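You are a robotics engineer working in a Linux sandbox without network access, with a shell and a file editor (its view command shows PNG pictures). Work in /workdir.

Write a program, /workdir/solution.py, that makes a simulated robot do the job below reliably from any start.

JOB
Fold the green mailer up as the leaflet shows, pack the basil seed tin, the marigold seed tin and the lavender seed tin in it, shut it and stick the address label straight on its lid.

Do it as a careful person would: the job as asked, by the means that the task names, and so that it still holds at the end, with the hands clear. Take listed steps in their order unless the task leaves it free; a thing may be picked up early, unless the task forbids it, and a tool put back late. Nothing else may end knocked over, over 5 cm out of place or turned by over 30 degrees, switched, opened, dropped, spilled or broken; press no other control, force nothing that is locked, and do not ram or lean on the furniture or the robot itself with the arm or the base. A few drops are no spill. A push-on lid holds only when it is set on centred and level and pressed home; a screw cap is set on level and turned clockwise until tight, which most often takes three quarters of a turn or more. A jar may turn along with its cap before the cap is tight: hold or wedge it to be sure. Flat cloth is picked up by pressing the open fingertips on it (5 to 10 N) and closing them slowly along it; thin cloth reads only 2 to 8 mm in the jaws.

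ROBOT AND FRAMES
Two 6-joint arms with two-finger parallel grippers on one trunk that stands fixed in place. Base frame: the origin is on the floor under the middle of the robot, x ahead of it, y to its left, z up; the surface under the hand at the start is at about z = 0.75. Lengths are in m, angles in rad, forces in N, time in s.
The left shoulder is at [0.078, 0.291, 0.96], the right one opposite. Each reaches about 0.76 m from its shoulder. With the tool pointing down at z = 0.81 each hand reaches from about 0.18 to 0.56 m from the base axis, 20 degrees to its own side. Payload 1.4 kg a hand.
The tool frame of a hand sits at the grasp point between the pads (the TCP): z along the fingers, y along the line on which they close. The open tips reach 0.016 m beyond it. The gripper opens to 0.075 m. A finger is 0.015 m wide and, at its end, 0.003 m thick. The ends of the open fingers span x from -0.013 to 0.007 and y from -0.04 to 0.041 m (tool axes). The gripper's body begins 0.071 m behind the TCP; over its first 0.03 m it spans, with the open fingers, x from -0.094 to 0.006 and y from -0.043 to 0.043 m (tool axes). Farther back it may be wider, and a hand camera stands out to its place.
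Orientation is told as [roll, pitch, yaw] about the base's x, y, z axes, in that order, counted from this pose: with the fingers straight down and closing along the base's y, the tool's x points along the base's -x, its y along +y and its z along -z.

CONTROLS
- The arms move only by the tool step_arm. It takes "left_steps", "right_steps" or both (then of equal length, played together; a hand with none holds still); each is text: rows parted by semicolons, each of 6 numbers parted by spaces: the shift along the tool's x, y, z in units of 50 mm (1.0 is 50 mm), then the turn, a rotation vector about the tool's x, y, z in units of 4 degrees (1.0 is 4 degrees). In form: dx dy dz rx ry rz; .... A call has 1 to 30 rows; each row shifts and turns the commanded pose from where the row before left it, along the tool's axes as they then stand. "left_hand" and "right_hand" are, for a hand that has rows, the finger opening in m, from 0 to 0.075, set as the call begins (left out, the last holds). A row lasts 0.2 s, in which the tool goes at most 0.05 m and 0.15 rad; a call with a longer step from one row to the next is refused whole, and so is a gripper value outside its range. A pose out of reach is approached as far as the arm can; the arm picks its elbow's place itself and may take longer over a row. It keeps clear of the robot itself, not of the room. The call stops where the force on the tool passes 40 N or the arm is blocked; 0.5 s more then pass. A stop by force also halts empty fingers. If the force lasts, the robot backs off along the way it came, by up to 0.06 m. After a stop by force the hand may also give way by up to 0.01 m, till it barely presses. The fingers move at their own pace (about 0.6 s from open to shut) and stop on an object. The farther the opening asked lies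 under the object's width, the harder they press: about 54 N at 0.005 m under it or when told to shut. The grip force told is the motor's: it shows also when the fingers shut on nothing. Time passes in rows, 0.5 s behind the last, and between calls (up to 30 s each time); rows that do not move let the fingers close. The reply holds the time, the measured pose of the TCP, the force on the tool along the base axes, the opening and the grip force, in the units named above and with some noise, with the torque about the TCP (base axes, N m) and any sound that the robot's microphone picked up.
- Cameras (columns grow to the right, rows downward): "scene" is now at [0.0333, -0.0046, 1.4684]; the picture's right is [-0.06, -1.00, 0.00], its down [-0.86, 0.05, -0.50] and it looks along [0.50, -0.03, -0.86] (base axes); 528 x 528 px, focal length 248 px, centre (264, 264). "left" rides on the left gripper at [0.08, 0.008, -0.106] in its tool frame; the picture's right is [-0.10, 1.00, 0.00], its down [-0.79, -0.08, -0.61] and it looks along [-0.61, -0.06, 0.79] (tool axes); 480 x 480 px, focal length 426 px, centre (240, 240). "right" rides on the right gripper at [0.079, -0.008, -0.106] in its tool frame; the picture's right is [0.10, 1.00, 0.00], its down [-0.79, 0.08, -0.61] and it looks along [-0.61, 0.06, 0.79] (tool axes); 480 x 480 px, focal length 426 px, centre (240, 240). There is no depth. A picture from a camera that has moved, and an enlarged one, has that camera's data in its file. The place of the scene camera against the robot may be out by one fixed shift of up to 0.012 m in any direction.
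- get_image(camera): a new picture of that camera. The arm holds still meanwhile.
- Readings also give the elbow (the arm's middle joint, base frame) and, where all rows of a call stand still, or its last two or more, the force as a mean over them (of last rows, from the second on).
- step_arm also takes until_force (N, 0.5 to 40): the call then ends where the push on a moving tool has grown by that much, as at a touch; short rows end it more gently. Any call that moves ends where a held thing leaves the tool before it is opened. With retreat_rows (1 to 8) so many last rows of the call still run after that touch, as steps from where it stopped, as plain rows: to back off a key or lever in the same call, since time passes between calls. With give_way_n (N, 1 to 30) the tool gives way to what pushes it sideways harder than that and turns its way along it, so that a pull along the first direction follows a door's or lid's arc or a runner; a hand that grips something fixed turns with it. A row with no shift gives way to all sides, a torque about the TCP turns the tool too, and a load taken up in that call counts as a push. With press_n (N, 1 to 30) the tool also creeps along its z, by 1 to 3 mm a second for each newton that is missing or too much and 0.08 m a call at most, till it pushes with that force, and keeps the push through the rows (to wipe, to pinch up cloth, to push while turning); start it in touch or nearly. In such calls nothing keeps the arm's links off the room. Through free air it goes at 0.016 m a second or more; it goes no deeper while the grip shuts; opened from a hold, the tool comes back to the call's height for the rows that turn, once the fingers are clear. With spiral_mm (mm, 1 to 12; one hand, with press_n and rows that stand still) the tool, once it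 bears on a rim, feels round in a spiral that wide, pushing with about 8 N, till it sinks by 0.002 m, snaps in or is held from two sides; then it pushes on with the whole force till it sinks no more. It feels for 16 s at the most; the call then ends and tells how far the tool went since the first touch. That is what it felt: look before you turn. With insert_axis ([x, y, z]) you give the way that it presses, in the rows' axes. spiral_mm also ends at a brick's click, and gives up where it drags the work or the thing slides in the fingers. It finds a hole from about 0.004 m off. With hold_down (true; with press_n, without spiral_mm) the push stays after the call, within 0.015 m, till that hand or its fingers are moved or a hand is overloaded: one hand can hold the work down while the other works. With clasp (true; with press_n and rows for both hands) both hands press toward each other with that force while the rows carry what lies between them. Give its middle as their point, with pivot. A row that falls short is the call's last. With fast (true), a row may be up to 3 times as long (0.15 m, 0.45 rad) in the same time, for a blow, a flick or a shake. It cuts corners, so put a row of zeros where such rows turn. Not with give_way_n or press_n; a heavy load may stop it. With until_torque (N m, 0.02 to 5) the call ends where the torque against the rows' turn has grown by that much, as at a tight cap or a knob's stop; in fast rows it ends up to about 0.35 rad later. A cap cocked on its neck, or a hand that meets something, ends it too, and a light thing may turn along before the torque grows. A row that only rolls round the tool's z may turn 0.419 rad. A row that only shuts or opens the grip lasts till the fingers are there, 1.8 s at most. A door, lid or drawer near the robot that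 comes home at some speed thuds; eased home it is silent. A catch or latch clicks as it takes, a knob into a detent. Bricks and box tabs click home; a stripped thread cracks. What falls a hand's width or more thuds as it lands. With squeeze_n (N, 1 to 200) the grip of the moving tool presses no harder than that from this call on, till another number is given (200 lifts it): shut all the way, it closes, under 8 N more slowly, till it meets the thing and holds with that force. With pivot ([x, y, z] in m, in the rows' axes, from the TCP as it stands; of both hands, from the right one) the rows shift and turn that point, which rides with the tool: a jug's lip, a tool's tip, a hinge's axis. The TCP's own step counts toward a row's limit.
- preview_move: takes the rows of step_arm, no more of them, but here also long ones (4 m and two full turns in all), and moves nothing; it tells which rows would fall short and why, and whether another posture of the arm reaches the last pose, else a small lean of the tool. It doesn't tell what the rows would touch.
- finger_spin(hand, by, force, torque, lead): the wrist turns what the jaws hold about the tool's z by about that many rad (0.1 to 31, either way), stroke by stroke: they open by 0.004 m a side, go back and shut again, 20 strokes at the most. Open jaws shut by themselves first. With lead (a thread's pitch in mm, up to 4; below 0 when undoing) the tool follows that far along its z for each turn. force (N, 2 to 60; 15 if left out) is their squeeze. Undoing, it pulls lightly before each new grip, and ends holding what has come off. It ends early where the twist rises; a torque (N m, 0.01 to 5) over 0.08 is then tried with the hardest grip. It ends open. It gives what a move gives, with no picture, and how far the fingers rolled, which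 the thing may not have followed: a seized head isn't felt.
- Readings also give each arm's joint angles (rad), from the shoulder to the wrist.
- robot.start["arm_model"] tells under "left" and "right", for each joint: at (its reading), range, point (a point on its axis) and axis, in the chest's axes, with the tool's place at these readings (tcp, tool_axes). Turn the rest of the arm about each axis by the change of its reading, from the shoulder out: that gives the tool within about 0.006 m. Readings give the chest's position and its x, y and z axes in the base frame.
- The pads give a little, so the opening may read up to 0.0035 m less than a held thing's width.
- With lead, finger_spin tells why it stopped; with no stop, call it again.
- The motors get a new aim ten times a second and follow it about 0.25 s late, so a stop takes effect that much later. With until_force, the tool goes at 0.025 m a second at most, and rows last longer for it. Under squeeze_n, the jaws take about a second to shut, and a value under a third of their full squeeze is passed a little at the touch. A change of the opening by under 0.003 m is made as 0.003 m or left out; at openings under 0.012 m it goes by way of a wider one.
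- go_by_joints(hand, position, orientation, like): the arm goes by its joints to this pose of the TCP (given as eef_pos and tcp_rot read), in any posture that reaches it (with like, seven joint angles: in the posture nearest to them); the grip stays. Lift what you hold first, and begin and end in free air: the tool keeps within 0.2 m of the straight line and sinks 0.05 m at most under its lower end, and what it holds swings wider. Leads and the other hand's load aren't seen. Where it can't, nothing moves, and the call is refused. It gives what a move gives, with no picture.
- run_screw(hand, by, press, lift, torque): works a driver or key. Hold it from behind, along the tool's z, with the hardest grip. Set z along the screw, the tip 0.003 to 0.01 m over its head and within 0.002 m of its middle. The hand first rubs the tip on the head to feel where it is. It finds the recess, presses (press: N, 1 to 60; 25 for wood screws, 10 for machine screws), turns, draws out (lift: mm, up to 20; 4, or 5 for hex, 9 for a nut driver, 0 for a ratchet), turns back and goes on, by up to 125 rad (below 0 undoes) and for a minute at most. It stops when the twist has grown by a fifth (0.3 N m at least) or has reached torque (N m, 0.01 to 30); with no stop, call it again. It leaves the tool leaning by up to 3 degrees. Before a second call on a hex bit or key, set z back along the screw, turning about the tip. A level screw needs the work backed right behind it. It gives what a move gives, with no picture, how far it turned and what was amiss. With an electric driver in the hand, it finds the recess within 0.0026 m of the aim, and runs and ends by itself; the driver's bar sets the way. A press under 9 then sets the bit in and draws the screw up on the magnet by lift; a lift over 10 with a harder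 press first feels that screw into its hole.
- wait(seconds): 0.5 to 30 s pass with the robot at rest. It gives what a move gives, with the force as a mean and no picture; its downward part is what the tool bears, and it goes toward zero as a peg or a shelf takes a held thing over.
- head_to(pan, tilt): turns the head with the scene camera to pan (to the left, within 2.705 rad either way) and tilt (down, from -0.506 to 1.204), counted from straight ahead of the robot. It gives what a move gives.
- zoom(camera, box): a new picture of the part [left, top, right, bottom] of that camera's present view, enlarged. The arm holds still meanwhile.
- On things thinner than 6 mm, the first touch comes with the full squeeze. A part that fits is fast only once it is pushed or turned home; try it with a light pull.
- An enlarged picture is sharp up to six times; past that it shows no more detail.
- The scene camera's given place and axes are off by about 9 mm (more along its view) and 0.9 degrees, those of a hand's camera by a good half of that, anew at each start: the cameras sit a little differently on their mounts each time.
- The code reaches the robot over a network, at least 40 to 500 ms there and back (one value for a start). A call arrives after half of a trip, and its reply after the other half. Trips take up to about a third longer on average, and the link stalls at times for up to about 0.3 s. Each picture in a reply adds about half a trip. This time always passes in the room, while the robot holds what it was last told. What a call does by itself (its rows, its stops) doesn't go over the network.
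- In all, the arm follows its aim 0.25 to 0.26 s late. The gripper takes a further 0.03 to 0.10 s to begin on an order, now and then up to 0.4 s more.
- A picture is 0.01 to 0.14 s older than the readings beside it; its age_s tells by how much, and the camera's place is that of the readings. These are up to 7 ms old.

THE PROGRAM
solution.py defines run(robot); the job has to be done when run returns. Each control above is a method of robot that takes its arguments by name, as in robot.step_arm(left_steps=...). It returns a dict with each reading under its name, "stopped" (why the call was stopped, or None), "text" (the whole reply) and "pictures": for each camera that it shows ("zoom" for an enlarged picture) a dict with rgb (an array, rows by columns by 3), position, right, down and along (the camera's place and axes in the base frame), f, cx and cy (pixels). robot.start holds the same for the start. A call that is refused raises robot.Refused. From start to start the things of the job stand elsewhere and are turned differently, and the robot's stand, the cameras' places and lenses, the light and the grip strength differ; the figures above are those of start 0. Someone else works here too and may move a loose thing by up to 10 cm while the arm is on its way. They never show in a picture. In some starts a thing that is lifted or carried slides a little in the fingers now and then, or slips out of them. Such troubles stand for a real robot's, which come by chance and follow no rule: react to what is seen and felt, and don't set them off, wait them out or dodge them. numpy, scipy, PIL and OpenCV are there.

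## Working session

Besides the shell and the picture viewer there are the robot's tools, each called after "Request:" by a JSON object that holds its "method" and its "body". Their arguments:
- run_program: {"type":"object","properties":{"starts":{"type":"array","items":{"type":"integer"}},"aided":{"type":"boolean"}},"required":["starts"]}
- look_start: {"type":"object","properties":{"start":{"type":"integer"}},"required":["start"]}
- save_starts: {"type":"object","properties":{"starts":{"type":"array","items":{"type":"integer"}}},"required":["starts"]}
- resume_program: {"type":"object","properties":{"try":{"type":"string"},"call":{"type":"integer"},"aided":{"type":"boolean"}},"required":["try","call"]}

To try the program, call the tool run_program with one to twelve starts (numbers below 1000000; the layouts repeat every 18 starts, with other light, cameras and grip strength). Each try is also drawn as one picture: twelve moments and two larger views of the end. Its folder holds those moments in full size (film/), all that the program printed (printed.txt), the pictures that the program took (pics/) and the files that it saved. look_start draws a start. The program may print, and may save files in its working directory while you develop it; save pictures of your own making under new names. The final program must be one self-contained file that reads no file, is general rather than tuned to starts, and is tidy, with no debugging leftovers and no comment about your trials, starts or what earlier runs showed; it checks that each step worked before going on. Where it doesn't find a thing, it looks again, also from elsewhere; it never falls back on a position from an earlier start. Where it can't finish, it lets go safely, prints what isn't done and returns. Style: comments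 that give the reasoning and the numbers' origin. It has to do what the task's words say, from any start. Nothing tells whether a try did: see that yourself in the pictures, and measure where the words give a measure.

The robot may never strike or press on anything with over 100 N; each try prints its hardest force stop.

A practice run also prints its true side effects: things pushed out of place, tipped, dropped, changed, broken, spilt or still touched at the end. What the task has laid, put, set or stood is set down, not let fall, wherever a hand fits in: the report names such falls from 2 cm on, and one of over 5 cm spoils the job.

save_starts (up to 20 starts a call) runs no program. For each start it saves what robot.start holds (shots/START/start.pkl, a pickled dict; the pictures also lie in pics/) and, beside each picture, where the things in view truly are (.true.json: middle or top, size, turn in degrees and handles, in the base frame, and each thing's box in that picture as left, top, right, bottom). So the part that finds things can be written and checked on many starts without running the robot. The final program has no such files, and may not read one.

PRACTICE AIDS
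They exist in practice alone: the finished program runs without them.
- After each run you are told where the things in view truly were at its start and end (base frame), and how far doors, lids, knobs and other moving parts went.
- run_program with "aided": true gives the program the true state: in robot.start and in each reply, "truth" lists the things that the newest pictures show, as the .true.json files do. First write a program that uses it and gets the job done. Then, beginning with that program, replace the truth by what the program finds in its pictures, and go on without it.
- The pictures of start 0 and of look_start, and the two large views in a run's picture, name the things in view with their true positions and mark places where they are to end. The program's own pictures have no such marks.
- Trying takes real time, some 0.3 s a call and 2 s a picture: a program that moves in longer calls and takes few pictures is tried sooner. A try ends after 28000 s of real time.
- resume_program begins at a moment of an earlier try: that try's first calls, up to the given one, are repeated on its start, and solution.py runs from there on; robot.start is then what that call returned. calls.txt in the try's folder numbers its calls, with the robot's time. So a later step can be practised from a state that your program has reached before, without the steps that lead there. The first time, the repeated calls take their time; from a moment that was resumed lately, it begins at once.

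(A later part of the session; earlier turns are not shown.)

```bash
cd /workdir; ls; ls src dev; wc -l src/* dev/*.py; cat src/a_geo.py
```

```text
__pycache__
dev
pics
runs
shots
solution.py
src
start0
view
dev:
aid.py
chk.py
e1.py
e2.py
e3.py
e4.py
e5.py
e6.py
e7.py
e8.py
e9.py
errfit.py
flat.py
geo.py
kin.py
mk.sh
mont.py
mot.py
off.py
rect.py
shape.py
x0.py
x1.py
x2.py
x3.py
x4.py
x5.py
x6.py
x7.py
x8.py
y1.py

src:
a_geo.py
b_motion.py
d_moves.py
  275 src/a_geo.py
  344 src/b_motion.py
   83 src/d_moves.py
   56 dev/aid.py
   75 dev/chk.py
   27 dev/e1.py
   17 dev/e2.py
   20 dev/e3.py
   22 dev/e4.py
   24 dev/e5.py
   22 dev/e6.py
   31 dev/e7.py
   23 dev/e8.py
   13 dev/e9.py
   38 dev/errfit.py
   57 dev/flat.py
   82 dev/geo.py
   49 dev/kin.py
   16 dev/mont.py
  134 dev/mot.py
   24 dev/off.py
   17 dev/rect.py
   34 dev/shape.py
   82 dev/x0.py
   30 dev/x1.py
   11 dev/x2.py
   10 dev/x3.py
   24 dev/x4.py
   17 dev/x5.py
   20 dev/x6.py
   20 dev/x7.py
   20 dev/x8.py
    8 dev/y1.py
 1725 total
"""Fold the green mailer, pack three seed tins, shut it and label it.

Lengths are in mm, angles in degrees (joints in rad), forces in N. A pose is a 4 x 4 matrix.
The box frame has its origin on the table under the middle of the mailer's floor, x to the right
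along the front wall, y toward the lid and z up. "side" is +1 for right and -1 for left.
"""
import cv2
import numpy as np
from scipy.ndimage import map_coordinates
from scipy.optimize import least_squares
from scipy.spatial.distance import cdist
from scipy.spatial.transform import Rotation

X, Y, Z = np.eye(3)
RIGHT, LEFT = 1, -1
NAME = {RIGHT: "right", LEFT: "left"}
TABLE_Z = 750.0  # given with the task


class Trouble(Exception):
    """A step could not be done as planned; the caller looks again and decides."""


# ---------------------------------------------------------------- geometry

def sin(deg):
    return np.sin(np.radians(deg))


def cos(deg):
    return np.cos(np.radians(deg))


def unit(v):
    return np.asarray(v, float) / np.linalg.norm(v)


def cross(a, b):
    return np.array([a[1] * b[2] - a[2] * b[1], a[2] * b[0] - a[0] * b[2], a[0] * b[1] - a[1] * b[0]])


def exp_rot(v):
    """Rotation matrix of a rotation vector in rad."""
    t = np.linalg.norm(v)
    if t < 1e-12:
        return np.eye(3)
    k = np.array([[0, -v[2], v[1]], [v[2], 0, -v[0]], [-v[1], v[0], 0]]) / t
    return np.eye(3) + np.sin(t) * k + (1 - np.cos(t)) * k @ k


def log_rot(r):
    return Rotation.from_matrix(r).as_rotvec()


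def pose(r=np.eye(3), p=(0, 0, 0)):
    t = np.eye(4)
    t[:3, :3], t[:3, 3] = r, p
    return t


def shift(x, y, z):
    return pose(p=(x, y, z))


def turn(axis, deg, about=(0, 0, 0)):
    r = exp_rot(np.asarray(axis, float) * np.radians(deg))
    return pose(r, about - r @ about)


def inverse(t):
    return pose(t[:3, :3].T, -t[:3, :3].T @ t[:3, 3])


def apply(t, points):
    """Moves points by a pose, or by each of a stack of poses."""
    return np.asarray(points, float) @ np.swapaxes(t[..., :3, :3], -1, -2) + (t[:3, 3] if t.ndim == 2 else t[:, None, :3, 3])


def blend(a, b, f):
    w = log_rot(b[:3, :3] @ a[:3, :3].T)
    return pose(exp_rot(w * f) @ a[:3, :3], a[:3, 3] + f * (b[:3, 3] - a[:3, 3]))


def gap(a, b):
    """Distance (mm) and angle (degrees) between two poses."""
    return np.linalg.norm(a[:3, 3] - b[:3, 3]), np.degrees(np.linalg.norm(log_rot(a[:3, :3] @ b[:3, :3].T)))


def hand_pose(tip, back, camera):
    """Pose of the fingertips: back points from them to the wrist, camera roughly to the camera's side."""
    z = -unit(back)
    x = unit(camera - (np.dot(camera, z)) * z)
    return pose(np.c_[x, cross(z, x), z], tip)


def box_frame(x, y, yaw):
    """Box frame in the base frame; yaw 0 has the lid pointing straight away from the robot."""
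    x, y, yaw = np.broadcast_arrays(x, y, yaw)
    o = 0.0 * x
    rows = [[sin(yaw), cos(yaw), o, x], [-cos(yaw), sin(yaw), o, y], [o, o, o + 1, o + TABLE_Z], [o, o, o, o + 1]]
    return np.moveaxis(np.array(rows), (0, 1), (-2, -1))


def place_of(frame):
    return np.array([frame[0, 3], frame[1, 3], np.degrees(np.arctan2(frame[1, 1], frame[0, 1]))])


# ---------------------------------------------------------------- the mailer
# Measured on enlarged pictures of the flat blank. The card is 2 thick and bends about its middle.

FLOOR_X, FLOOR_Y = 85.75, 53.5  # creases of the side walls, and of the front and back walls
WALL = 49.7                     # height of the walls
EAR_X, TOP_X, INNER_X = 83.3, 135.7, 140.5
LID_Y, WING_X, TUCK_Y = 103.4, 77.3, 207.0
MID = 1.0


def both_halves(half):
    return half + [(-x, y) for x, y in reversed(half)]


def mailer_panels():
    """name: (parent, point on the crease, axis of folding up, outline in the flat blank)."""
    ear = [(EAR_X, 55.2), (128.5, 55.3), (132.3, 59.2), (132.3, 86.2), (107.8, 100.2), (EAR_X, 102.0)]
    tuck = [(73.3, TUCK_Y), (73.3, 233), (71, 242), (64, 250), (53, 253.3)]
    wing = [(WING_X, 104.5), (88.5, 109.5), (99.5, 119.5), (109.5, 134), (119.1, 149.8), (119.1, 189.4), (WING_X, 204.7)]
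    panels = {
        "floor": (None, None, None, both_halves([(FLOOR_X, -FLOOR_Y), (FLOOR_X, FLOOR_Y)])),
        "front": ("floor", (0, -FLOOR_Y), -X, both_halves([(EAR_X, -103.0), (EAR_X, -FLOOR_Y)])),
        "back": ("floor", (0, FLOOR_Y), X, both_halves([(EAR_X, FLOOR_Y), (EAR_X, LID_Y)])),
        "lid": ("back", (0, LID_Y), X, both_halves([(WING_X, LID_Y), (WING_X, TUCK_Y)])),
        "tuck": ("lid", (0, TUCK_Y), X, both_halves(tuck))}
    for side in (RIGHT, LEFT):
        def strip(x0, x1, y0, y1):
            return [(x0, -y0), (x1, -y1), (x1, y1), (x0, y0)]
        parts = {"front ear": ("front", EAR_X, [(x, -y) for x, y in reversed(ear)]),
                 "back ear": ("back", EAR_X, ear),
                 "outer": ("floor", FLOOR_X, strip(FLOOR_X, TOP_X, 53.8, 53.8)),
                 "top": (("outer", side), TOP_X, strip(TOP_X, INNER_X, 51.8, 51.5)),
                 "inner": (("top", side), INNER_X, strip(INNER_X, 188.5, 51.5, 48.3)),
                 "wing": ("lid", WING_X, wing)}
        for name, (parent, crease, outline) in parts.items():
            outline = [(side * x, y) for x, y in outline][::side]
            panels[name, side] = (parent, (side * crease, 0), -side * Y, outline)
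    return {name: (parent, at and np.array([*at, MID]), axis, np.array([(x, y, MID) for x, y in outline]))
            for name, (parent, at, axis, outline) in panels.items()}


PANELS = mailer_panels()


def panel_poses(angles):
    """For each panel, the pose that takes its points from the flat blank to the box frame."""
    poses = {"floor": np.eye(4)}
    for name, (parent, at, axis, _) in PANELS.items():
        if parent:
            poses[name] = poses[parent] @ turn(axis, angles.get(name, 0), at)
    return poses


# ---------------------------------------------------------------- the arms

TIP = shift(0, 0, 16)  # the fingertips end 16 beyond the TCP
DOWN = np.diag([-1.0, 1, -1])
JOINTS = [0, 1, 3, 4, 5, 6]  # the third of the seven readings is a dummy
# From readings of small free moves and of pressing on the table: a joint stays put until its aim
# leads by SLACK (rad), and gives way by 1 / STIFFNESS (rad per N mm).
SLACK = np.array([.005, .020, .010, .009, .011, .011])
STIFFNESS = np.array([70, 70, 70, 10, 10.5, 10]) * 1000.0
LEVER = np.array([450, 450, 400, 250, 200, 100])  # about how far a rad of each joint moves the hand


class Arm:
    """Kinematics of one arm, with the errors of its readings as far as they have been measured."""

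    def __init__(self, start, side):
        self.side, self.name = side, NAME[side]
        model, chest = start["arm_model"][self.name], np.array(start["chest position"])
        self.at, self.range = np.array(model["at"])[JOINTS], np.array(model["range"])[JOINTS]
        self.points = (np.array(model["point"])[JOINTS] + chest) * 1000
        self.axes = np.array([unit(a) for a in np.array(model["axis"])[JOINTS]])
        axes = Rotation.from_matrix(np.array(model["tool_axes"]).T).as_matrix()
        self.tool = pose(axes, (np.array(model["tcp"]) + chest) * 1000)
        self.offset = np.zeros(6)                      # true minus read joint angles
        self.sag = np.array([0, 0, 0, .015, 0, 0])     # rad per N m of gravity's torque
        self.mount = np.eye(4)                         # true against given place of the hand's camera
        # Link lengths for the closed-form solution, with the upper arm upright and the rest level.
        tcp, p, _ = self.chain([0, 0, np.pi / 2, 0, np.pi / 2, 0])
        self.foot, self.shoulder = p[0, :2], np.array([p[1, 0] - p[0, 0], p[1, 2]])
        self.upper, self.fore = np.linalg.norm(p[2] - p[1]), np.linalg.norm(p[3] - p[2])
        self.crook = np.arctan2(p[3, 2] - p[2, 2], p[3, 0] - p[2, 0])
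        self.knuckle = p[4, 0] - p[3, 0]
        self.wrist = apply(inverse(tcp @ TIP), [p[4, 0], p[5, 1], p[5, 2]])

    def chain(self, q):
        """TCP pose, and a point and the direction of each joint's axis."""
        r, p, points, axes = np.eye(3), np.zeros(3), [], []
        for point, axis, angle in zip(self.points, self.axes, q - self.at):
            points.append(r @ point + p)
            axes.append(r @ axis)
            step = exp_rot(axis * angle)
            p, r = p + r @ (point - step @ point), r @ step
        return pose(r, p) @ self.tool, np.array(points), np.array(axes)

    def jacobian(self, q):
        tcp, points, axes = self.chain(q)
        tip = tcp @ TIP
        return np.vstack([np.cross(axes, tip[:3, 3] - points).T, axes.T]), tip

    def gravity(self, q):
        """Rough torque of the arm's weight about each joint (N m); it only has to scale the sag."""
        tcp, p, axes = self.chain(q)
        at = np.array([p[1], (p[1] + p[2]) / 2, (p[2] + p[3]) / 2, (p[3] + p[4]) / 2, p[5], p[5] + 40 * tcp[:3, 2]])
        mass = np.array([0, 1.4, 1.0, .45, .4, .7])
        return np.array([cross(mass[j:] @ (at[j:] - p[j]), -.00981 * Z) @ axes[j] for j in range(6)])

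    def true_joints(self, q):
        return q + self.offset + self.sag * self.gravity(q)

    def tip(self, q):
        """Where the fingertips truly are at the joint readings q."""
        return self.chain(self.true_joints(q))[0] @ TIP

    def closed_form(self, tip):
        """Joint angles, elbow up, and the room (rad) left to limits, full stretch and singular poses.
        Takes one pose or a stack of them."""
        def dot(a, b):
            return (a * b).sum(-1)

        x, z = tip[..., :3, 0], tip[..., :3, 2]
        wrist = tip[..., :3, :3] @ self.wrist + tip[..., :3, 3]
        out = (wrist - [*self.foot, 0]) * [1, 1, 0]
        radius = np.sqrt(dot(out, out))
        u = out / radius[..., None]
        n = u[..., [1, 0, 2]] * [-1, 1, 0]
        pitch = np.arctan2(-z[..., 2], dot(z, u))
        a5 = u * np.sin(pitch)[..., None] + Z * np.cos(pitch)[..., None]
        r = radius - self.shoulder[0] - self.knuckle * np.cos(pitch)
        h = wrist[..., 2] - self.shoulder[1] + self.knuckle * np.sin(pitch)
        c = (r * r + h * h - self.upper ** 2 - self.fore ** 2) / (2 * self.upper * self.fore)
        bend = np.arccos(np.clip(c, -1, 1))
        q2 = np.arctan2(r, h) - np.arctan2(self.fore * np.sin(bend), self.upper + self.fore * np.cos(bend))
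        q3, q5 = bend + self.crook, np.arccos(np.clip(self.side * dot(z, n), -1, 1))
        # The left arm is the mirror image of the right one.
        q = np.stack([self.side * np.arctan2(u[..., 1], u[..., 0]), q2, q3, pitch + np.pi / 2 - q2 - q3, q5,
                      self.side * np.arctan2(dot(x, np.cross(a5, z)), -dot(x, a5))], -1)
        return q, np.min([(q - self.range[:, 0]).min(-1), (self.range[:, 1] - q).min(-1), np.where(c < 1, bend - .25, .75 - c),
                          np.minimum(q5, np.pi - q5) - .25, (radius - 90) / 150], 0)

    def regular(self, q):
        """Whether rows can lead through q: elbow and wrist bent, the wrist in front of the shoulder."""
        out = self.shoulder[0] + self.upper * np.sin(q[1]) + self.fore * np.sin(q[1] + q[2] - self.crook)
        return q[2] - self.crook > .2 and .2 < q[4] < np.pi - .2 and out + self.knuckle * np.sin(q[1] + q[2] + q[3]) > 70

    def refine(self, tip, q):
        for _ in range(6):
            j, now = self.jacobian(q)
            error = np.r_[tip[:3, 3] - now[:3, 3], log_rot(tip[:3, :3] @ now[:3, :3].T)]
            if np.abs(error[:3]).max() < .01 and np.abs(error[3:]).max() < 1e-4:
                break
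            q = q + np.linalg.lstsq(j, error, rcond=1e-6)[0]
        return q

    def solve(self, tip):
        """Joint readings at which the fingertips are truly at this pose."""
        q, room = self.closed_form(tip)
        if room > -.1:
            q = self.refine(tip, q)
            q = q - self.offset - self.sag * self.gravity(q)
            if min((q - self.range[:, 0]).min(), (self.range[:, 1] - q).min()) > .025:
                return q
        raise Trouble(f"the {self.name} hand can't reach {np.round(tip[:3, 3])}")

    def room(self, tips):
        return self.closed_form(np.array(tips))[1].min()
```

```bash
cd /workdir; cat src/b_motion.py
```

```text
# ---------------------------------------------------------------- keeping clear

def block(centre, size):
    """An obstacle: centre is a pose or a point."""
    centre = np.asarray(centre, float)
    return inverse(centre if centre.ndim == 2 else shift(*centre)), np.array(size) / 2


def mailer_blocks(frame, angles):
    poses = panel_poses(angles)
    return [block(frame @ poses[name] @ shift(*(p.min(0) + p.max(0)) / 2), np.ptp(p, axis=0) + 2 * Z)
            for name, (_, _, _, p) in PANELS.items()]


# Balls (x, y, z, radius) that fill a finger and the hand, from the fingertips; after the given sizes and
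# the hand cameras' pictures. A finger is a wedge: straight on the camera's side, sloping on the other.
FINGER = np.array([(0, 1, -4, 5), (-3, 2, -15, 8), (-11, 3, -28, 13), (-6, 6, -45, 12), (-32, 6, -48, 12),
                   (-8, 11, -66, 15), (-42, 11, -67, 15), (-78, 12, -74, 16)], float)
PALM = np.array([(x, y, -92, 22) for x in (-14, -45, -76) for y in (-26, 0, 26)] +
                [(-44, 0, -128, 31), (-44, 0, -155, 31), (20, 0, -136, 14), (50, 0, -136, 14), (86, 0, -135, 27)], float)


def hand_balls(width):
    finger = FINGER + (0, width / 2, 0, 0)
    return np.vstack([finger, finger * (1, -1, 1, 1), PALM])


def arm_balls(arm, q, width):
    """Balls that fill the hand, the wrist and forearm, and the upper arm with the shoulder."""
    tcp, p, axes = arm.chain(arm.true_joints(q))
    hand = hand_balls(width)
    hand[:, :3] = apply(tcp @ TIP, hand[:, :3])
    wrist = p[4] + axes[4] * ((p[5] - p[4]) @ axes[4])
    fore = [wrist + np.outer([-20, 18, 55], axes[4]), p[3] + np.outer([-20, 20], axes[3]), np.linspace(p[2], p[3], 7)]
    upper = [np.linspace(p[1], p[2], 5)[:-1], p[0] - np.outer([0, 45], Z)]
    return hand, np.c_[np.vstack(fore), np.full(12, 38)], np.c_[np.vstack(upper), np.full(6, 50)]


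def apart(a, b):
    return (cdist(a[:, :3], b[:, :3]) - a[:, 3:] - b[:, 3]).min()


class Obstacles:
    def __init__(self, blocks, balls=np.array([[0, 0, 0, 0.0]])):
        self.frames, self.halves = np.array([b[0] for b in blocks]), np.array([b[1] for b in blocks])
        self.balls = balls

    def distance(self, centres, radii=0):
        """From the blocks to a set of balls, or to each of a stack of sets."""
        least = np.inf
        for frame, half in zip(self.frames, self.halves):
            beyond = np.abs(apply(frame, centres)) - half
            outside = np.sqrt((np.maximum(beyond, 0) ** 2).sum(-1))
            least = np.minimum(least, (outside + np.minimum(beyond.max(-1), 0) - radii).min(-1))
        return least

    def clearance(self, arm, q, width):
        hand, fore, upper = arm_balls(arm, q, width)
        moving = np.vstack([hand, fore])
        return min(self.distance(moving[:, :3], moving[:, 3]), apart(self.balls, moving), apart(upper, np.vstack([hand, self.balls])))


def find_route(arm, start, goal, width, obstacles):
    """Joint-space corners from start to goal that keep clear; grows a tree from either end."""
    def clearance(q):
        return obstacles.clearance(arm, q, width)

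    ends = [(q, clearance(q)) for q in (start, goal)]

    def free(a, b):
        for q in np.linspace(a, b, 2 + int(np.abs(b - a) @ LEVER / 14))[1:]:
            # 22 mm on the way, less only next to an end that is itself closer to something
            need = min([22] + [c - 2 + .05 * np.abs(q - end) @ LEVER for end, c in ends])
            if clearance(q) < need or not arm.regular(q):
                return False
        return True

    if free(start, goal):
        return [goal]
    random, trees = np.random.default_rng(0), ([[start]], [[goal]])
    for attempt in range(400):
        via = start + (goal - start) * random.choice([0, .5, 1]) + random.normal(size=6) * min(.15 + attempt / 150, .6)
        via = np.clip(via, arm.range[:, 0] + .1, arm.range[:, 1] - .1)
        if not arm.regular(via) or clearance(via) < 22:
            continue
        ways = [min(tree, key=lambda way: np.abs(way[-1] - via) @ LEVER) for tree in trees]
        joined = [free(way[-1], via) for way in ways]
        if all(joined):
            corners, route = ways[0] + [via] + ways[1][::-1], [start]
            while len(corners) > 1:
                far = next(i for i in range(len(corners) - 1, 0, -1) if i == 1 or free(corners[0], corners[i]))
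                corners = corners[far:]
                route.append(corners[0])
            return route[1:]
        for tree, way, ok in zip(trees, ways, joined):
            if ok:
                tree.append(way + [via])
    raise Trouble(f"no clear way for the {arm.name} hand")


# ---------------------------------------------------------------- choosing a place on the table

def card_points(angles):
    poses = panel_poses(angles)
    points = np.vstack([apply(poses[name], np.vstack([p, (p + np.roll(p, 1, 0)) / 2])) for name, (_, _, _, p) in PANELS.items()])
    return points[np.unique(np.round(points / 25), axis=0, return_index=True)[1]]


class Placer:
    """Rates places (x, y, yaw) of the mailer for a step. The step lists its needs: for each telling
    moment {side: (pose in the box frame, opening)}. A rating of 1 is ample room, 0 is none."""

    def __init__(self, arms, things, edge):
        self.arms, self.things, self.edge = arms, Obstacles(things), edge

    def on_table(self, frames, card):
        supported = apply(frames, [(x, y, 0) for x in (-35, 35) for y in (-20, 50)])[..., 0].min(-1) - self.edge
        return np.minimum(1 + supported / 15, self.things.distance(apply(frames, card)) / 20)

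    def bounds(self, places, needs, card):
        """Ratings without the forearms; quick, for many places at once."""
        frames, rating = box_frame(*places.T), np.ones(len(places))
        poses = [(side, *need[side]) for need in needs for side in need]
        for side, tip, _ in poses:
            left = rating > -.3
            rating[left] = np.minimum(rating[left], self.arms[side].closed_form(frames[left] @ tip)[1] / .3)
        left = rating > -.3
        rating[left] = np.minimum(rating[left], self.on_table(frames[left], card))
        for side, tip, width in poses:
            left, balls = rating > -.3, hand_balls(width)
            rating[left] = np.minimum(rating[left], self.things.distance(apply(frames[left] @ tip, balls[:, :3]), balls[:, 3]) / 25)
        return rating

    def forearms(self, place, needs):
        rating = 1
        for need in needs:
            arms = []
            for side, (tip, width) in need.items():
                arm = self.arms[side]
                hand, fore, upper = arm_balls(arm, arm.closed_form(box_frame(*place) @ tip)[0] - arm.offset, width)
                room = min(self.things.distance(fore[:, :3], fore[:, 3]), apart(upper, hand), (fore[:, 2] - fore[:, 3]).min() - TABLE_Z)
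                rating = min(rating, room / 25)
                arms.append((hand, fore))
            if len(arms) == 2:
                rating = min(rating, apart(arms[0][1], np.vstack(arms[1])) / 20, apart(arms[0][0], arms[1][1]) / 20)
        return rating

    def rate(self, place, needs, card):
        return min(self.bounds(np.array([place]), needs, card)[0], self.forearms(place, needs))

    def best(self, near, needs, card):
        """The best place and its rating; of equally good ones, the nearest."""
        def grid(*axes):
            return np.stack(np.meshgrid(*axes), -1).reshape(-1, 3)

        best, top, rated = near, -np.inf, -1
        coarse = grid(np.arange(self.edge + 20, 520, 14), np.arange(-300, 170, 16), np.arange(-96, 61, 6))
        for fine in (False, True):
            places = best + grid(*np.outer([4, 5, 2], np.arange(-3, 4))) if fine else coarse
            cost = np.hypot(*(places - near)[:, :2].T) / 1500 + np.abs(places - near)[:, 2] / 400
            bounds = self.bounds(places, needs, card)
            for k in np.argsort(cost - bounds)[:150]:
                if bounds[k] - cost[k] <= top:
                    break
                rating = min(bounds[k], self.forearms(places[k], needs))
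                if rating - cost[k] > top:
                    best, top, rated = places[k], rating - cost[k], rating
        return best, rated


# ---------------------------------------------------------------- moving

def between(a, b, step, twist):
    """Poses after a up to b, at most step mm and twist degrees apart."""
    distance, angle = gap(a, b)
    n = max(1, int(np.ceil(max(distance / step, angle / twist))))
    return [blend(a, b, k / n) for k in range(1, n + 1)]


class Hand:
    """One arm's readings and orders. Its soft, sticky joints are aimed beyond where they are to go:
    by the slack, by what the wanted push bends them, and by a trim learnt from the readings."""

    def __init__(self, start, side):
        self.arm, self.side, self.name = Arm(start, side), side, NAME[side]
        self.read(start)
        self.start_anew()

    def read(self, reply):
        turned = Rotation.from_euler("xyz", reply[self.name + "_tcp_rot"]).as_matrix() @ DOWN
        self.tcp = pose(turned, np.array(reply[self.name + "_eef_pos"]) * 1000)
        # The pose is given with more digits than the joints.
        self.q = self.arm.refine(self.tcp @ TIP, np.array(reply[self.name + "_joint angles"])[JOINTS])
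        self.width = reply[self.name + "_gripper_width"] * 1000
        self.force = np.array(reply[self.name + "_ft_force"])

    def start_anew(self):
        """After a stop, the robot counts rows from where the hand is."""
        self.aim, self.goal, self.target = self.tcp, self.q, self.q
        self.lead, self.trim, self.push = np.zeros(6), np.zeros(6), np.zeros(3)

    @property
    def tip(self):
        return self.arm.tip(self.q)

    @property
    def wanted(self):
        return self.arm.tip(self.goal)

    @property
    def lag(self):
        return self.wanted[:3, 3] - self.tip[:3, 3]

    def aims(self, goals, push, trim):
        """TCP aims for a run of joint goals; push and trim fade to their new values over five rows."""
        aims = []
        for k, goal in enumerate(goals, 1):
            f = min(1, k / min(5, len(goals)))
            force = self.push + f * (push - self.push)
            target = goal + self.trim + f * (trim - self.trim) + force @ self.arm.jacobian(goal)[0][:3] / STIFFNESS
            self.lead = np.clip(self.lead + 8 * (target - self.target), -SLACK, SLACK)
            self.target = target
            aims.append(self.arm.chain(target + self.lead)[0])
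        self.goal, self.push, self.trim = goals[-1], push, trim
        return aims

    def row(self, aim):
        step, self.aim = inverse(self.aim) @ aim, aim
        return " ".join(f"{v:.5f}" for v in np.r_[step[:3, 3] / 50, np.degrees(log_rot(step[:3, :3])) / 4])

    def corrected_trim(self, limit, free=None):
        """The trim that takes up what the hand lacks (but not along free), pushing with limit N at most."""
        j, _ = self.arm.jacobian(self.q)
        error = j @ (self.goal - self.q)
        if free is not None:
            error[:3] -= free * (error[:3] @ free)
        trim = self.trim + .8 * np.linalg.solve(j, error)
        force = np.linalg.solve(j.T, STIFFNESS * trim)[:3]
        return trim * min(1, limit / (np.linalg.norm(force) + 1e-9))


class Body:
    """Moves of one or both hands. Poses are those of the fingertips, in the base frame."""

    def __init__(self, robot):
        self.robot = robot
        self.hands = {side: Hand(robot.start, side) for side in (RIGHT, LEFT)}

    def call(self, control, **arguments):
        reply = getattr(self.robot, control)(**arguments)
        for hand in self.hands.values():
            hand.read(reply)
        return reply

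    def play(self, goals, widths={}, pushes={}, trims={}, **options):
        """Plays lists of joint goals, a row each. Pushes stay until changed, trims end unless given."""
        count = max(map(len, goals.values()))
        aims = {}
        for side, run in goals.items():
            hand = self.hands[side]
            aims[side] = [hand.aim] + hand.aims(run + run[-1:] * (count - len(run)),
                                                np.array(pushes.get(side, hand.push), float), trims.get(side, np.zeros(6)))
        rows = {side: [] for side in goals}
        for k in range(count):
            # A row may be 50 mm and 8.6 degrees long.
            parts = max(len(between(*run[k:k + 2], 48, 8.3)) for run in aims.values())
            for side, run in aims.items():
                rows[side] += [self.hands[side].row(blend(*run[k:k + 2], (i + 1) / parts)) for i in range(parts)]
        options.update({NAME[side] + "_hand": width / 1000 for side, width in widths.items()})
        for first in range(0, max(map(len, rows.values())), 30):
            reply = self.call("step_arm", **options, **{NAME[s] + "_steps": ";".join(r[first:first + 30]) for s, r in rows.items()})
            if reply["stopped"]:
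                for side in goals:
                    self.hands[side].start_anew()
                raise Trouble(f"a move was stopped: {reply['stopped']}")
        return reply

    def joint_goals(self, paths, step):
        """Straight legs through each hand's poses; both hands take each leg in the same time."""
        paths = {side: [self.hands[side].wanted] + (p if isinstance(p, list) else [p]) for side, p in paths.items()}
        goals = {side: [] for side in paths}
        for k in range(max(map(len, paths.values())) - 1):
            legs = {side: (p + p[-1:] * (k + 1))[k:k + 2] for side, p in paths.items()}
            n = max(len(between(*leg, step, min(step * .4, 7))) for leg in legs.values())
            for side, leg in legs.items():
                goals[side] += [self.hands[side].arm.solve(blend(*leg, (i + 1) / n)) for i in range(n)]
        return goals

    def move(self, paths, step=12, widths={}, pushes={}, keep=False):
        """step is the way per row of 0.2 s; keep retains the trims."""
        goals = {side: run + run[-1:] for side, run in self.joint_goals(paths, step).items()}
        return self.play(goals, widths, pushes, {side: self.hands[side].trim * keep for side in paths})

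    def follow(self, paths, limit, step=8, rows=2, free=None):
        """Moves against a resistance: a few rows at a time, each time making up for the lag."""
        goals = self.joint_goals(paths, step)
        for first in range(0, max(map(len, goals.values())), rows):
            self.play({side: run[first:first + rows] for side, run in goals.items()},
                      trims={side: self.hands[side].corrected_trim(limit, free) for side in paths})

    def settle(self, side, limit=4, within=1.2, rounds=3, free=None):
        hand = self.hands[side]
        for _ in range(rounds):
            lag = hand.lag if free is None else hand.lag - free * (hand.lag @ free)
            if np.linalg.norm(lag) < within:
                break
            self.play({side: [hand.goal] * 2}, trims={side: hand.corrected_trim(limit, free)})

    def press(self, side, force, rows=5):
        hand = self.hands[side]
        return self.play({side: [hand.goal] * rows}, pushes={side: force}, trims={side: hand.trim})

    def grip(self, side, width, squeeze=200):
        hand = self.hands[side]
        return self.play({side: [hand.goal] * (6 if squeeze < 200 else 3)}, {side: width}, trims={side: hand.trim}, squeeze_n=squeeze)

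    def obstacles(self, side, blocks):
        other = self.hands[-side]
        return Obstacles(blocks, np.vstack(arm_balls(other.arm, other.q, other.width)))

    def travel(self, side, goal, blocks, width=None):
        """Through free air to a pose or to joint angles, round the blocks and the other arm."""
        hand = self.hands[side]
        goal = hand.arm.solve(goal) if np.ndim(goal) == 2 else np.array(goal, float)
        route = find_route(hand.arm, hand.goal, goal, max(hand.width, width or 0), self.obstacles(side, blocks))
        goals = []
        for a, b in zip([hand.goal] + route, route):
            fine = np.linspace(a, b, 40)
            tcps = [hand.arm.chain(q)[0] for q in fine]
            # Rows of 35 mm or 7 degrees, and no joint faster than 0.12 rad a row.
            rows = np.cumsum([0] + [max(*(gap(s, t) / np.array([35, 7])), np.abs(fine[1] - a).max() / .12, 1e-6)
                                    for s, t in zip(tcps, tcps[1:])])
            goals += [a + (b - a) * f for f in np.interp(np.linspace(0, rows[-1], int(rows[-1]) + 2), rows, np.linspace(0, 1, 40))]
        self.play({side: goals + [goal]}, {} if width is None else {side: width}, {side: np.zeros(3)})
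        if np.abs(hand.q - goal).max() > .08:
            # The robot has cut a row short and counts on from elsewhere; an absolute order sets that right.
            tcp = hand.arm.chain(goal)[0]
            self.call("go_by_joints", hand=hand.name, position=list(tcp[:3, 3] / 1000), like=list(np.insert(goal, 2, 0)),
                      orientation=list(Rotation.from_matrix(tcp[:3, :3] @ DOWN).as_euler("xyz")))
            hand.aim, hand.lead = tcp, np.zeros(6)
            if np.abs(hand.q - goal).max() > .08:
                raise Trouble(f"the {hand.name} hand did not get where it was sent")
```

```bash
cd /workdir; cat src/d_moves.py; cat dev/aid.py
```

```text
# ---------------------------------------------------------------- the hands' poses, in the box frame

def lean(right, back):
    """Direction from the fingertips to the wrist of a hand that leans by so many degrees."""
    return unit([np.tan(np.radians(right)), np.tan(np.radians(back)), 1])


def back_off(distance):
    return shift(0, 0, -distance)


def touching(point, back, camera, finger=None, width=0):
    """Pose that has at point the camera-side corner of the fingertip which lies toward finger."""
    axes = hand_pose((0, 0, 0), back, camera)
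    across = 0 if finger is None else np.sign(axes[:3, 1] @ finger) * width / 2
    return shift(*(point - apply(axes, (6, across, 0)))) @ axes


def along(keys, parts):
    keys = np.array(keys, float)
    return [a + (b - a) * f for a, b in zip(keys, keys[1:]) for f in np.linspace(0, 1, parts + 1)[1:]]


def floor_hold(side, x=30, y=0, back=0):
    """Fingertips on the floor; the hand leans out over its own side wall to leave room for the other."""
    return touching(np.array([side * x, y, 2]), lean(side * 36, back), side * X)


class Edge:
    """The free edge of a flat flap. A fingertip is too blunt to get under it. So one finger presses on
    the card behind the crease, the other squeezes against the edge and lifts it by friction as the
    hand tilts; the crease keeps enough of that bend for a fingertip."""
    UNDER = 40

    def __init__(self, point, outward, span, camera, camera_lean):
        self.point, self.outward, self.span, self.camera = np.array(point, float), outward, span, camera
        self.upright = Z + camera * np.tan(np.radians(camera_lean))

    def pry(self, tilt):
        # Turned by 4 degrees so that the fingertip's lowest corner meets the edge first.
        heel = self.point - self.span * self.outward + 2 * Z
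        flat = touching(heel, self.upright + .03 * self.outward, self.camera, -self.outward, self.span + 6)
        return turn(cross(self.outward, Z), tilt, heel) @ turn(cross(self.outward, self.camera), 4, heel) @ flat

    def lift(self, inward, z, slope=30):
        back = self.upright + self.outward * np.tan(np.radians(slope))
        return touching(self.point - inward * self.outward + z * Z, back, self.camera, self.outward, self.UNDER)


FRONT_EDGE = Edge((-72, -103, 0), -Y, 62, -X, 28)
HOLD_FOR_FRONT = floor_hold(RIGHT, 48, 18)
# The back wall is folded with the lid pointing to the right: the robot is then toward +x.
TUCK_EDGE = Edge((0, 253.3, 0), Y, 62, X, 10)
HOLD_FOR_BACK = touching(np.array([0, -13, 2]), lean(12, -13), X)


def side_edge(side):
    return Edge((side * 188.5, -22, 0), side * X, 57, -Y, 18)


def front_arc(angle):
    radius = np.interp(angle, [10, 60], [45, 38])
    return FRONT_EDGE.lift(WALL - radius * cos(angle), 1 + radius * sin(angle))


def lid_grasp(back, lid, x=0, slant=10):
    """The jaws reach over the tuck onto the lid and hold both as one flat piece."""
    on_lid = hand_pose((x, TUCK_Y - 12, MID), (sin(slant), cos(slant), 0), X if slant > 0 else -X)
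    return panel_poses({"back": back, "lid": lid})["lid"] @ on_lid


def ear_push(side, end, angle, z=22):
    """Shut fingers on the outside of an ear; end is -1 at the front wall and +1 at the back wall."""
    r, off = np.interp(angle, [20, 80], [40, 34]), 5
    at = (side * (EAR_X + r * cos(angle) + off * sin(angle)), end * (FLOOR_Y + 1.5 - r * sin(angle) + off * cos(angle)), z)
    return hand_pose(at, lean(side * 41, -6 * end), side * X)


def roll_pose(side, x, z, width):
    """Open across a side wall, with the inner fingertip at x and z."""
    return touching(np.array([side * x, -6, z]), lean(0, -15), -Y, -side * X, width)


# ================= dev only: truth, snapshots, save/resume
import pickle,os,time
np.set_printoptions(suppress=True,linewidth=200)
CAL3={1:([7.4,.1,11.9,14.3,28.7,-34.7],[0,.5,-4.8,16.5,-2.4,0]),-1:([-20.1,34.1,-45.8,78.8,-6.5,-24.6],[0,-1,1.6,16.2,7.1,0])}
TN={'front wall':'front','back wall':'back','lid':'lid','tuck flap':'tuck'}
for _s in(1,-1):
    for _a,_b in(('front ear','front ear'),('back ear','back ear'),('outer wall','outer'),('wall top','top'),('inner wall','inner'),('lid wing','wing')): TN[NAME[_s]+' '+_a]=(_b,_s)
def short(k): return k if isinstance(k,str) else 'RL'[k[1]<0]+''.join(w[0] for w in k[0].split())
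class Count:
    def __init__(s,rb,n): s.rb=rb; s.n=n; s.start=rb.start; s.truth={}; s.last=rb.start; s.note(rb.start)
    def note(s,r):
        s.last=r if 't' in r else s.last
        for t in r.get('truth',[]): s.truth[t['name']]=t
        for l in r.get('text','').split('\n'):
            if s.n and l.strip() and not l.startswith(('t:','left_','right_','chest','head pan','zoom','truth','left joints','right joints')) and 'of its own' not in l and 'joints allow' not in l: print('   SAYS',s.n,l[:260])
    def __getattr__(s,k):
        f=getattr(s.rb,k)
        def g(**kw):
            s.n+=1; r=f(**kw); s.note(r); return r
        return g
def dump(o):
    if isinstance(o,Count): return None
    if isinstance(o,dict): return {k:dump(v) for k,v in o.items()}
    if isinstance(o,list): return [dump(v) for v in o]
    if type(o).__name__ in globals() and hasattr(o,'__dict__'): return ('OBJ',type(o).__name__,dump(o.__dict__))
    return o
def undump(o,rb):
    if isinstance(o,dict): return {k:(rb if k=='robot' else undump(v,rb)) for k,v in o.items()}
    if isinstance(o,list): return [undump(v,rb) for v in o]
    if isinstance(o,tuple) and len(o)==3 and isinstance(o[0],str) and o[0]=='OBJ':
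        c=globals()[o[1]]; x=c.__new__(c); x.__dict__.update(undump(o[2],rb)); return x
    return o
def save(job,name):
    pickle.dump((dump(job),job.robot.n,job.robot.truth),open(name+'.pkl','wb')); print('SAVED',name,'call',job.robot.n,'t=%.0f'%job.robot.last.get('t',0))
def load(robot,path):
    d,n,tr=pickle.load(open('/workdir/runs/'+path+'.pkl','rb')); rb=Count(robot,n); rb.truth={**tr,**rb.truth}; return undump(d,rb)
def true_state(rb):
    m=rb.truth['green mailer']
    return box_frame(m['centre'][0]*1000,m['centre'][1]*1000,m['yaw']+90),{TN[n[13:]]:t['now'] for n,t in rb.truth.items() if 'now' in t and n[13:] in TN}
SHOTS=[]
def shot(pic,tag):
    im=cv2.resize(pic['rgb'][...,::-1].copy(),(400,400),interpolation=cv2.INTER_AREA); cv2.putText(im,str(tag),(3,14),0,.5,(0,255,255),1); SHOTS.append(im)
    for p in range(0,len(SHOTS),12):
        S=SHOTS[p:p+12]; S=S+[S[0]*0]*(-len(S)%4)
        if p+12>=len(SHOTS): cv2.imwrite('m%d.png'%(p//12),np.vstack([np.hstack(S[i:i+4]) for i in range(0,len(S),4)]))
def log(job,tag,*sides):
    o='%s'%tag; Bi=inverse(job.frame); m=job.robot.truth['green mailer']
    for s in sides:
        h=job.hands[s]; o+=' %s p=%s lag=%s rot=%.0f F=%s w=%.1f'%(h.name[0].upper(),np.round(apply(Bi,h.tip[:3,3])).astype(int),np.round(Bi[:3,:3]@h.lag).astype(int),gap(h.tip,h.wanted)[1],np.round(Bi[:3,:3]@h.force).astype(int),h.width)
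    print(o,'|',' '.join('%s=%.0f'%(short(k),v) for k,v in true_state(job.robot)[1].items() if abs(v)>1.5),'| box',np.round(apply(Bi,np.array(m['centre'])*1000)).astype(int),'yaw %.0f tilt %s'%(m['yaw']+90,m['tilt']))
def snap(job,tag,*sides,at=(0,20,40),half=170):
    c=job.scene; d=apply(job.frame,at)/1000-c['position']; z=d@c['along']; u=c['cx']+c['f']*d@c['right']/z; v=c['cy']+c['f']*d@c['down']/z; w=max(44,half/1000*c['f']/z)
    r=job.robot.zoom(camera='scene',box=[int(u-w),int(v-w),int(u+w),int(v+w)]); shot(r['pictures']['zoom'],tag); log(job,tag,*sides)
def handsnap(job,side,tag): shot(job.robot.get_image(camera=NAME[side])['pictures'][NAME[side]],tag)
```

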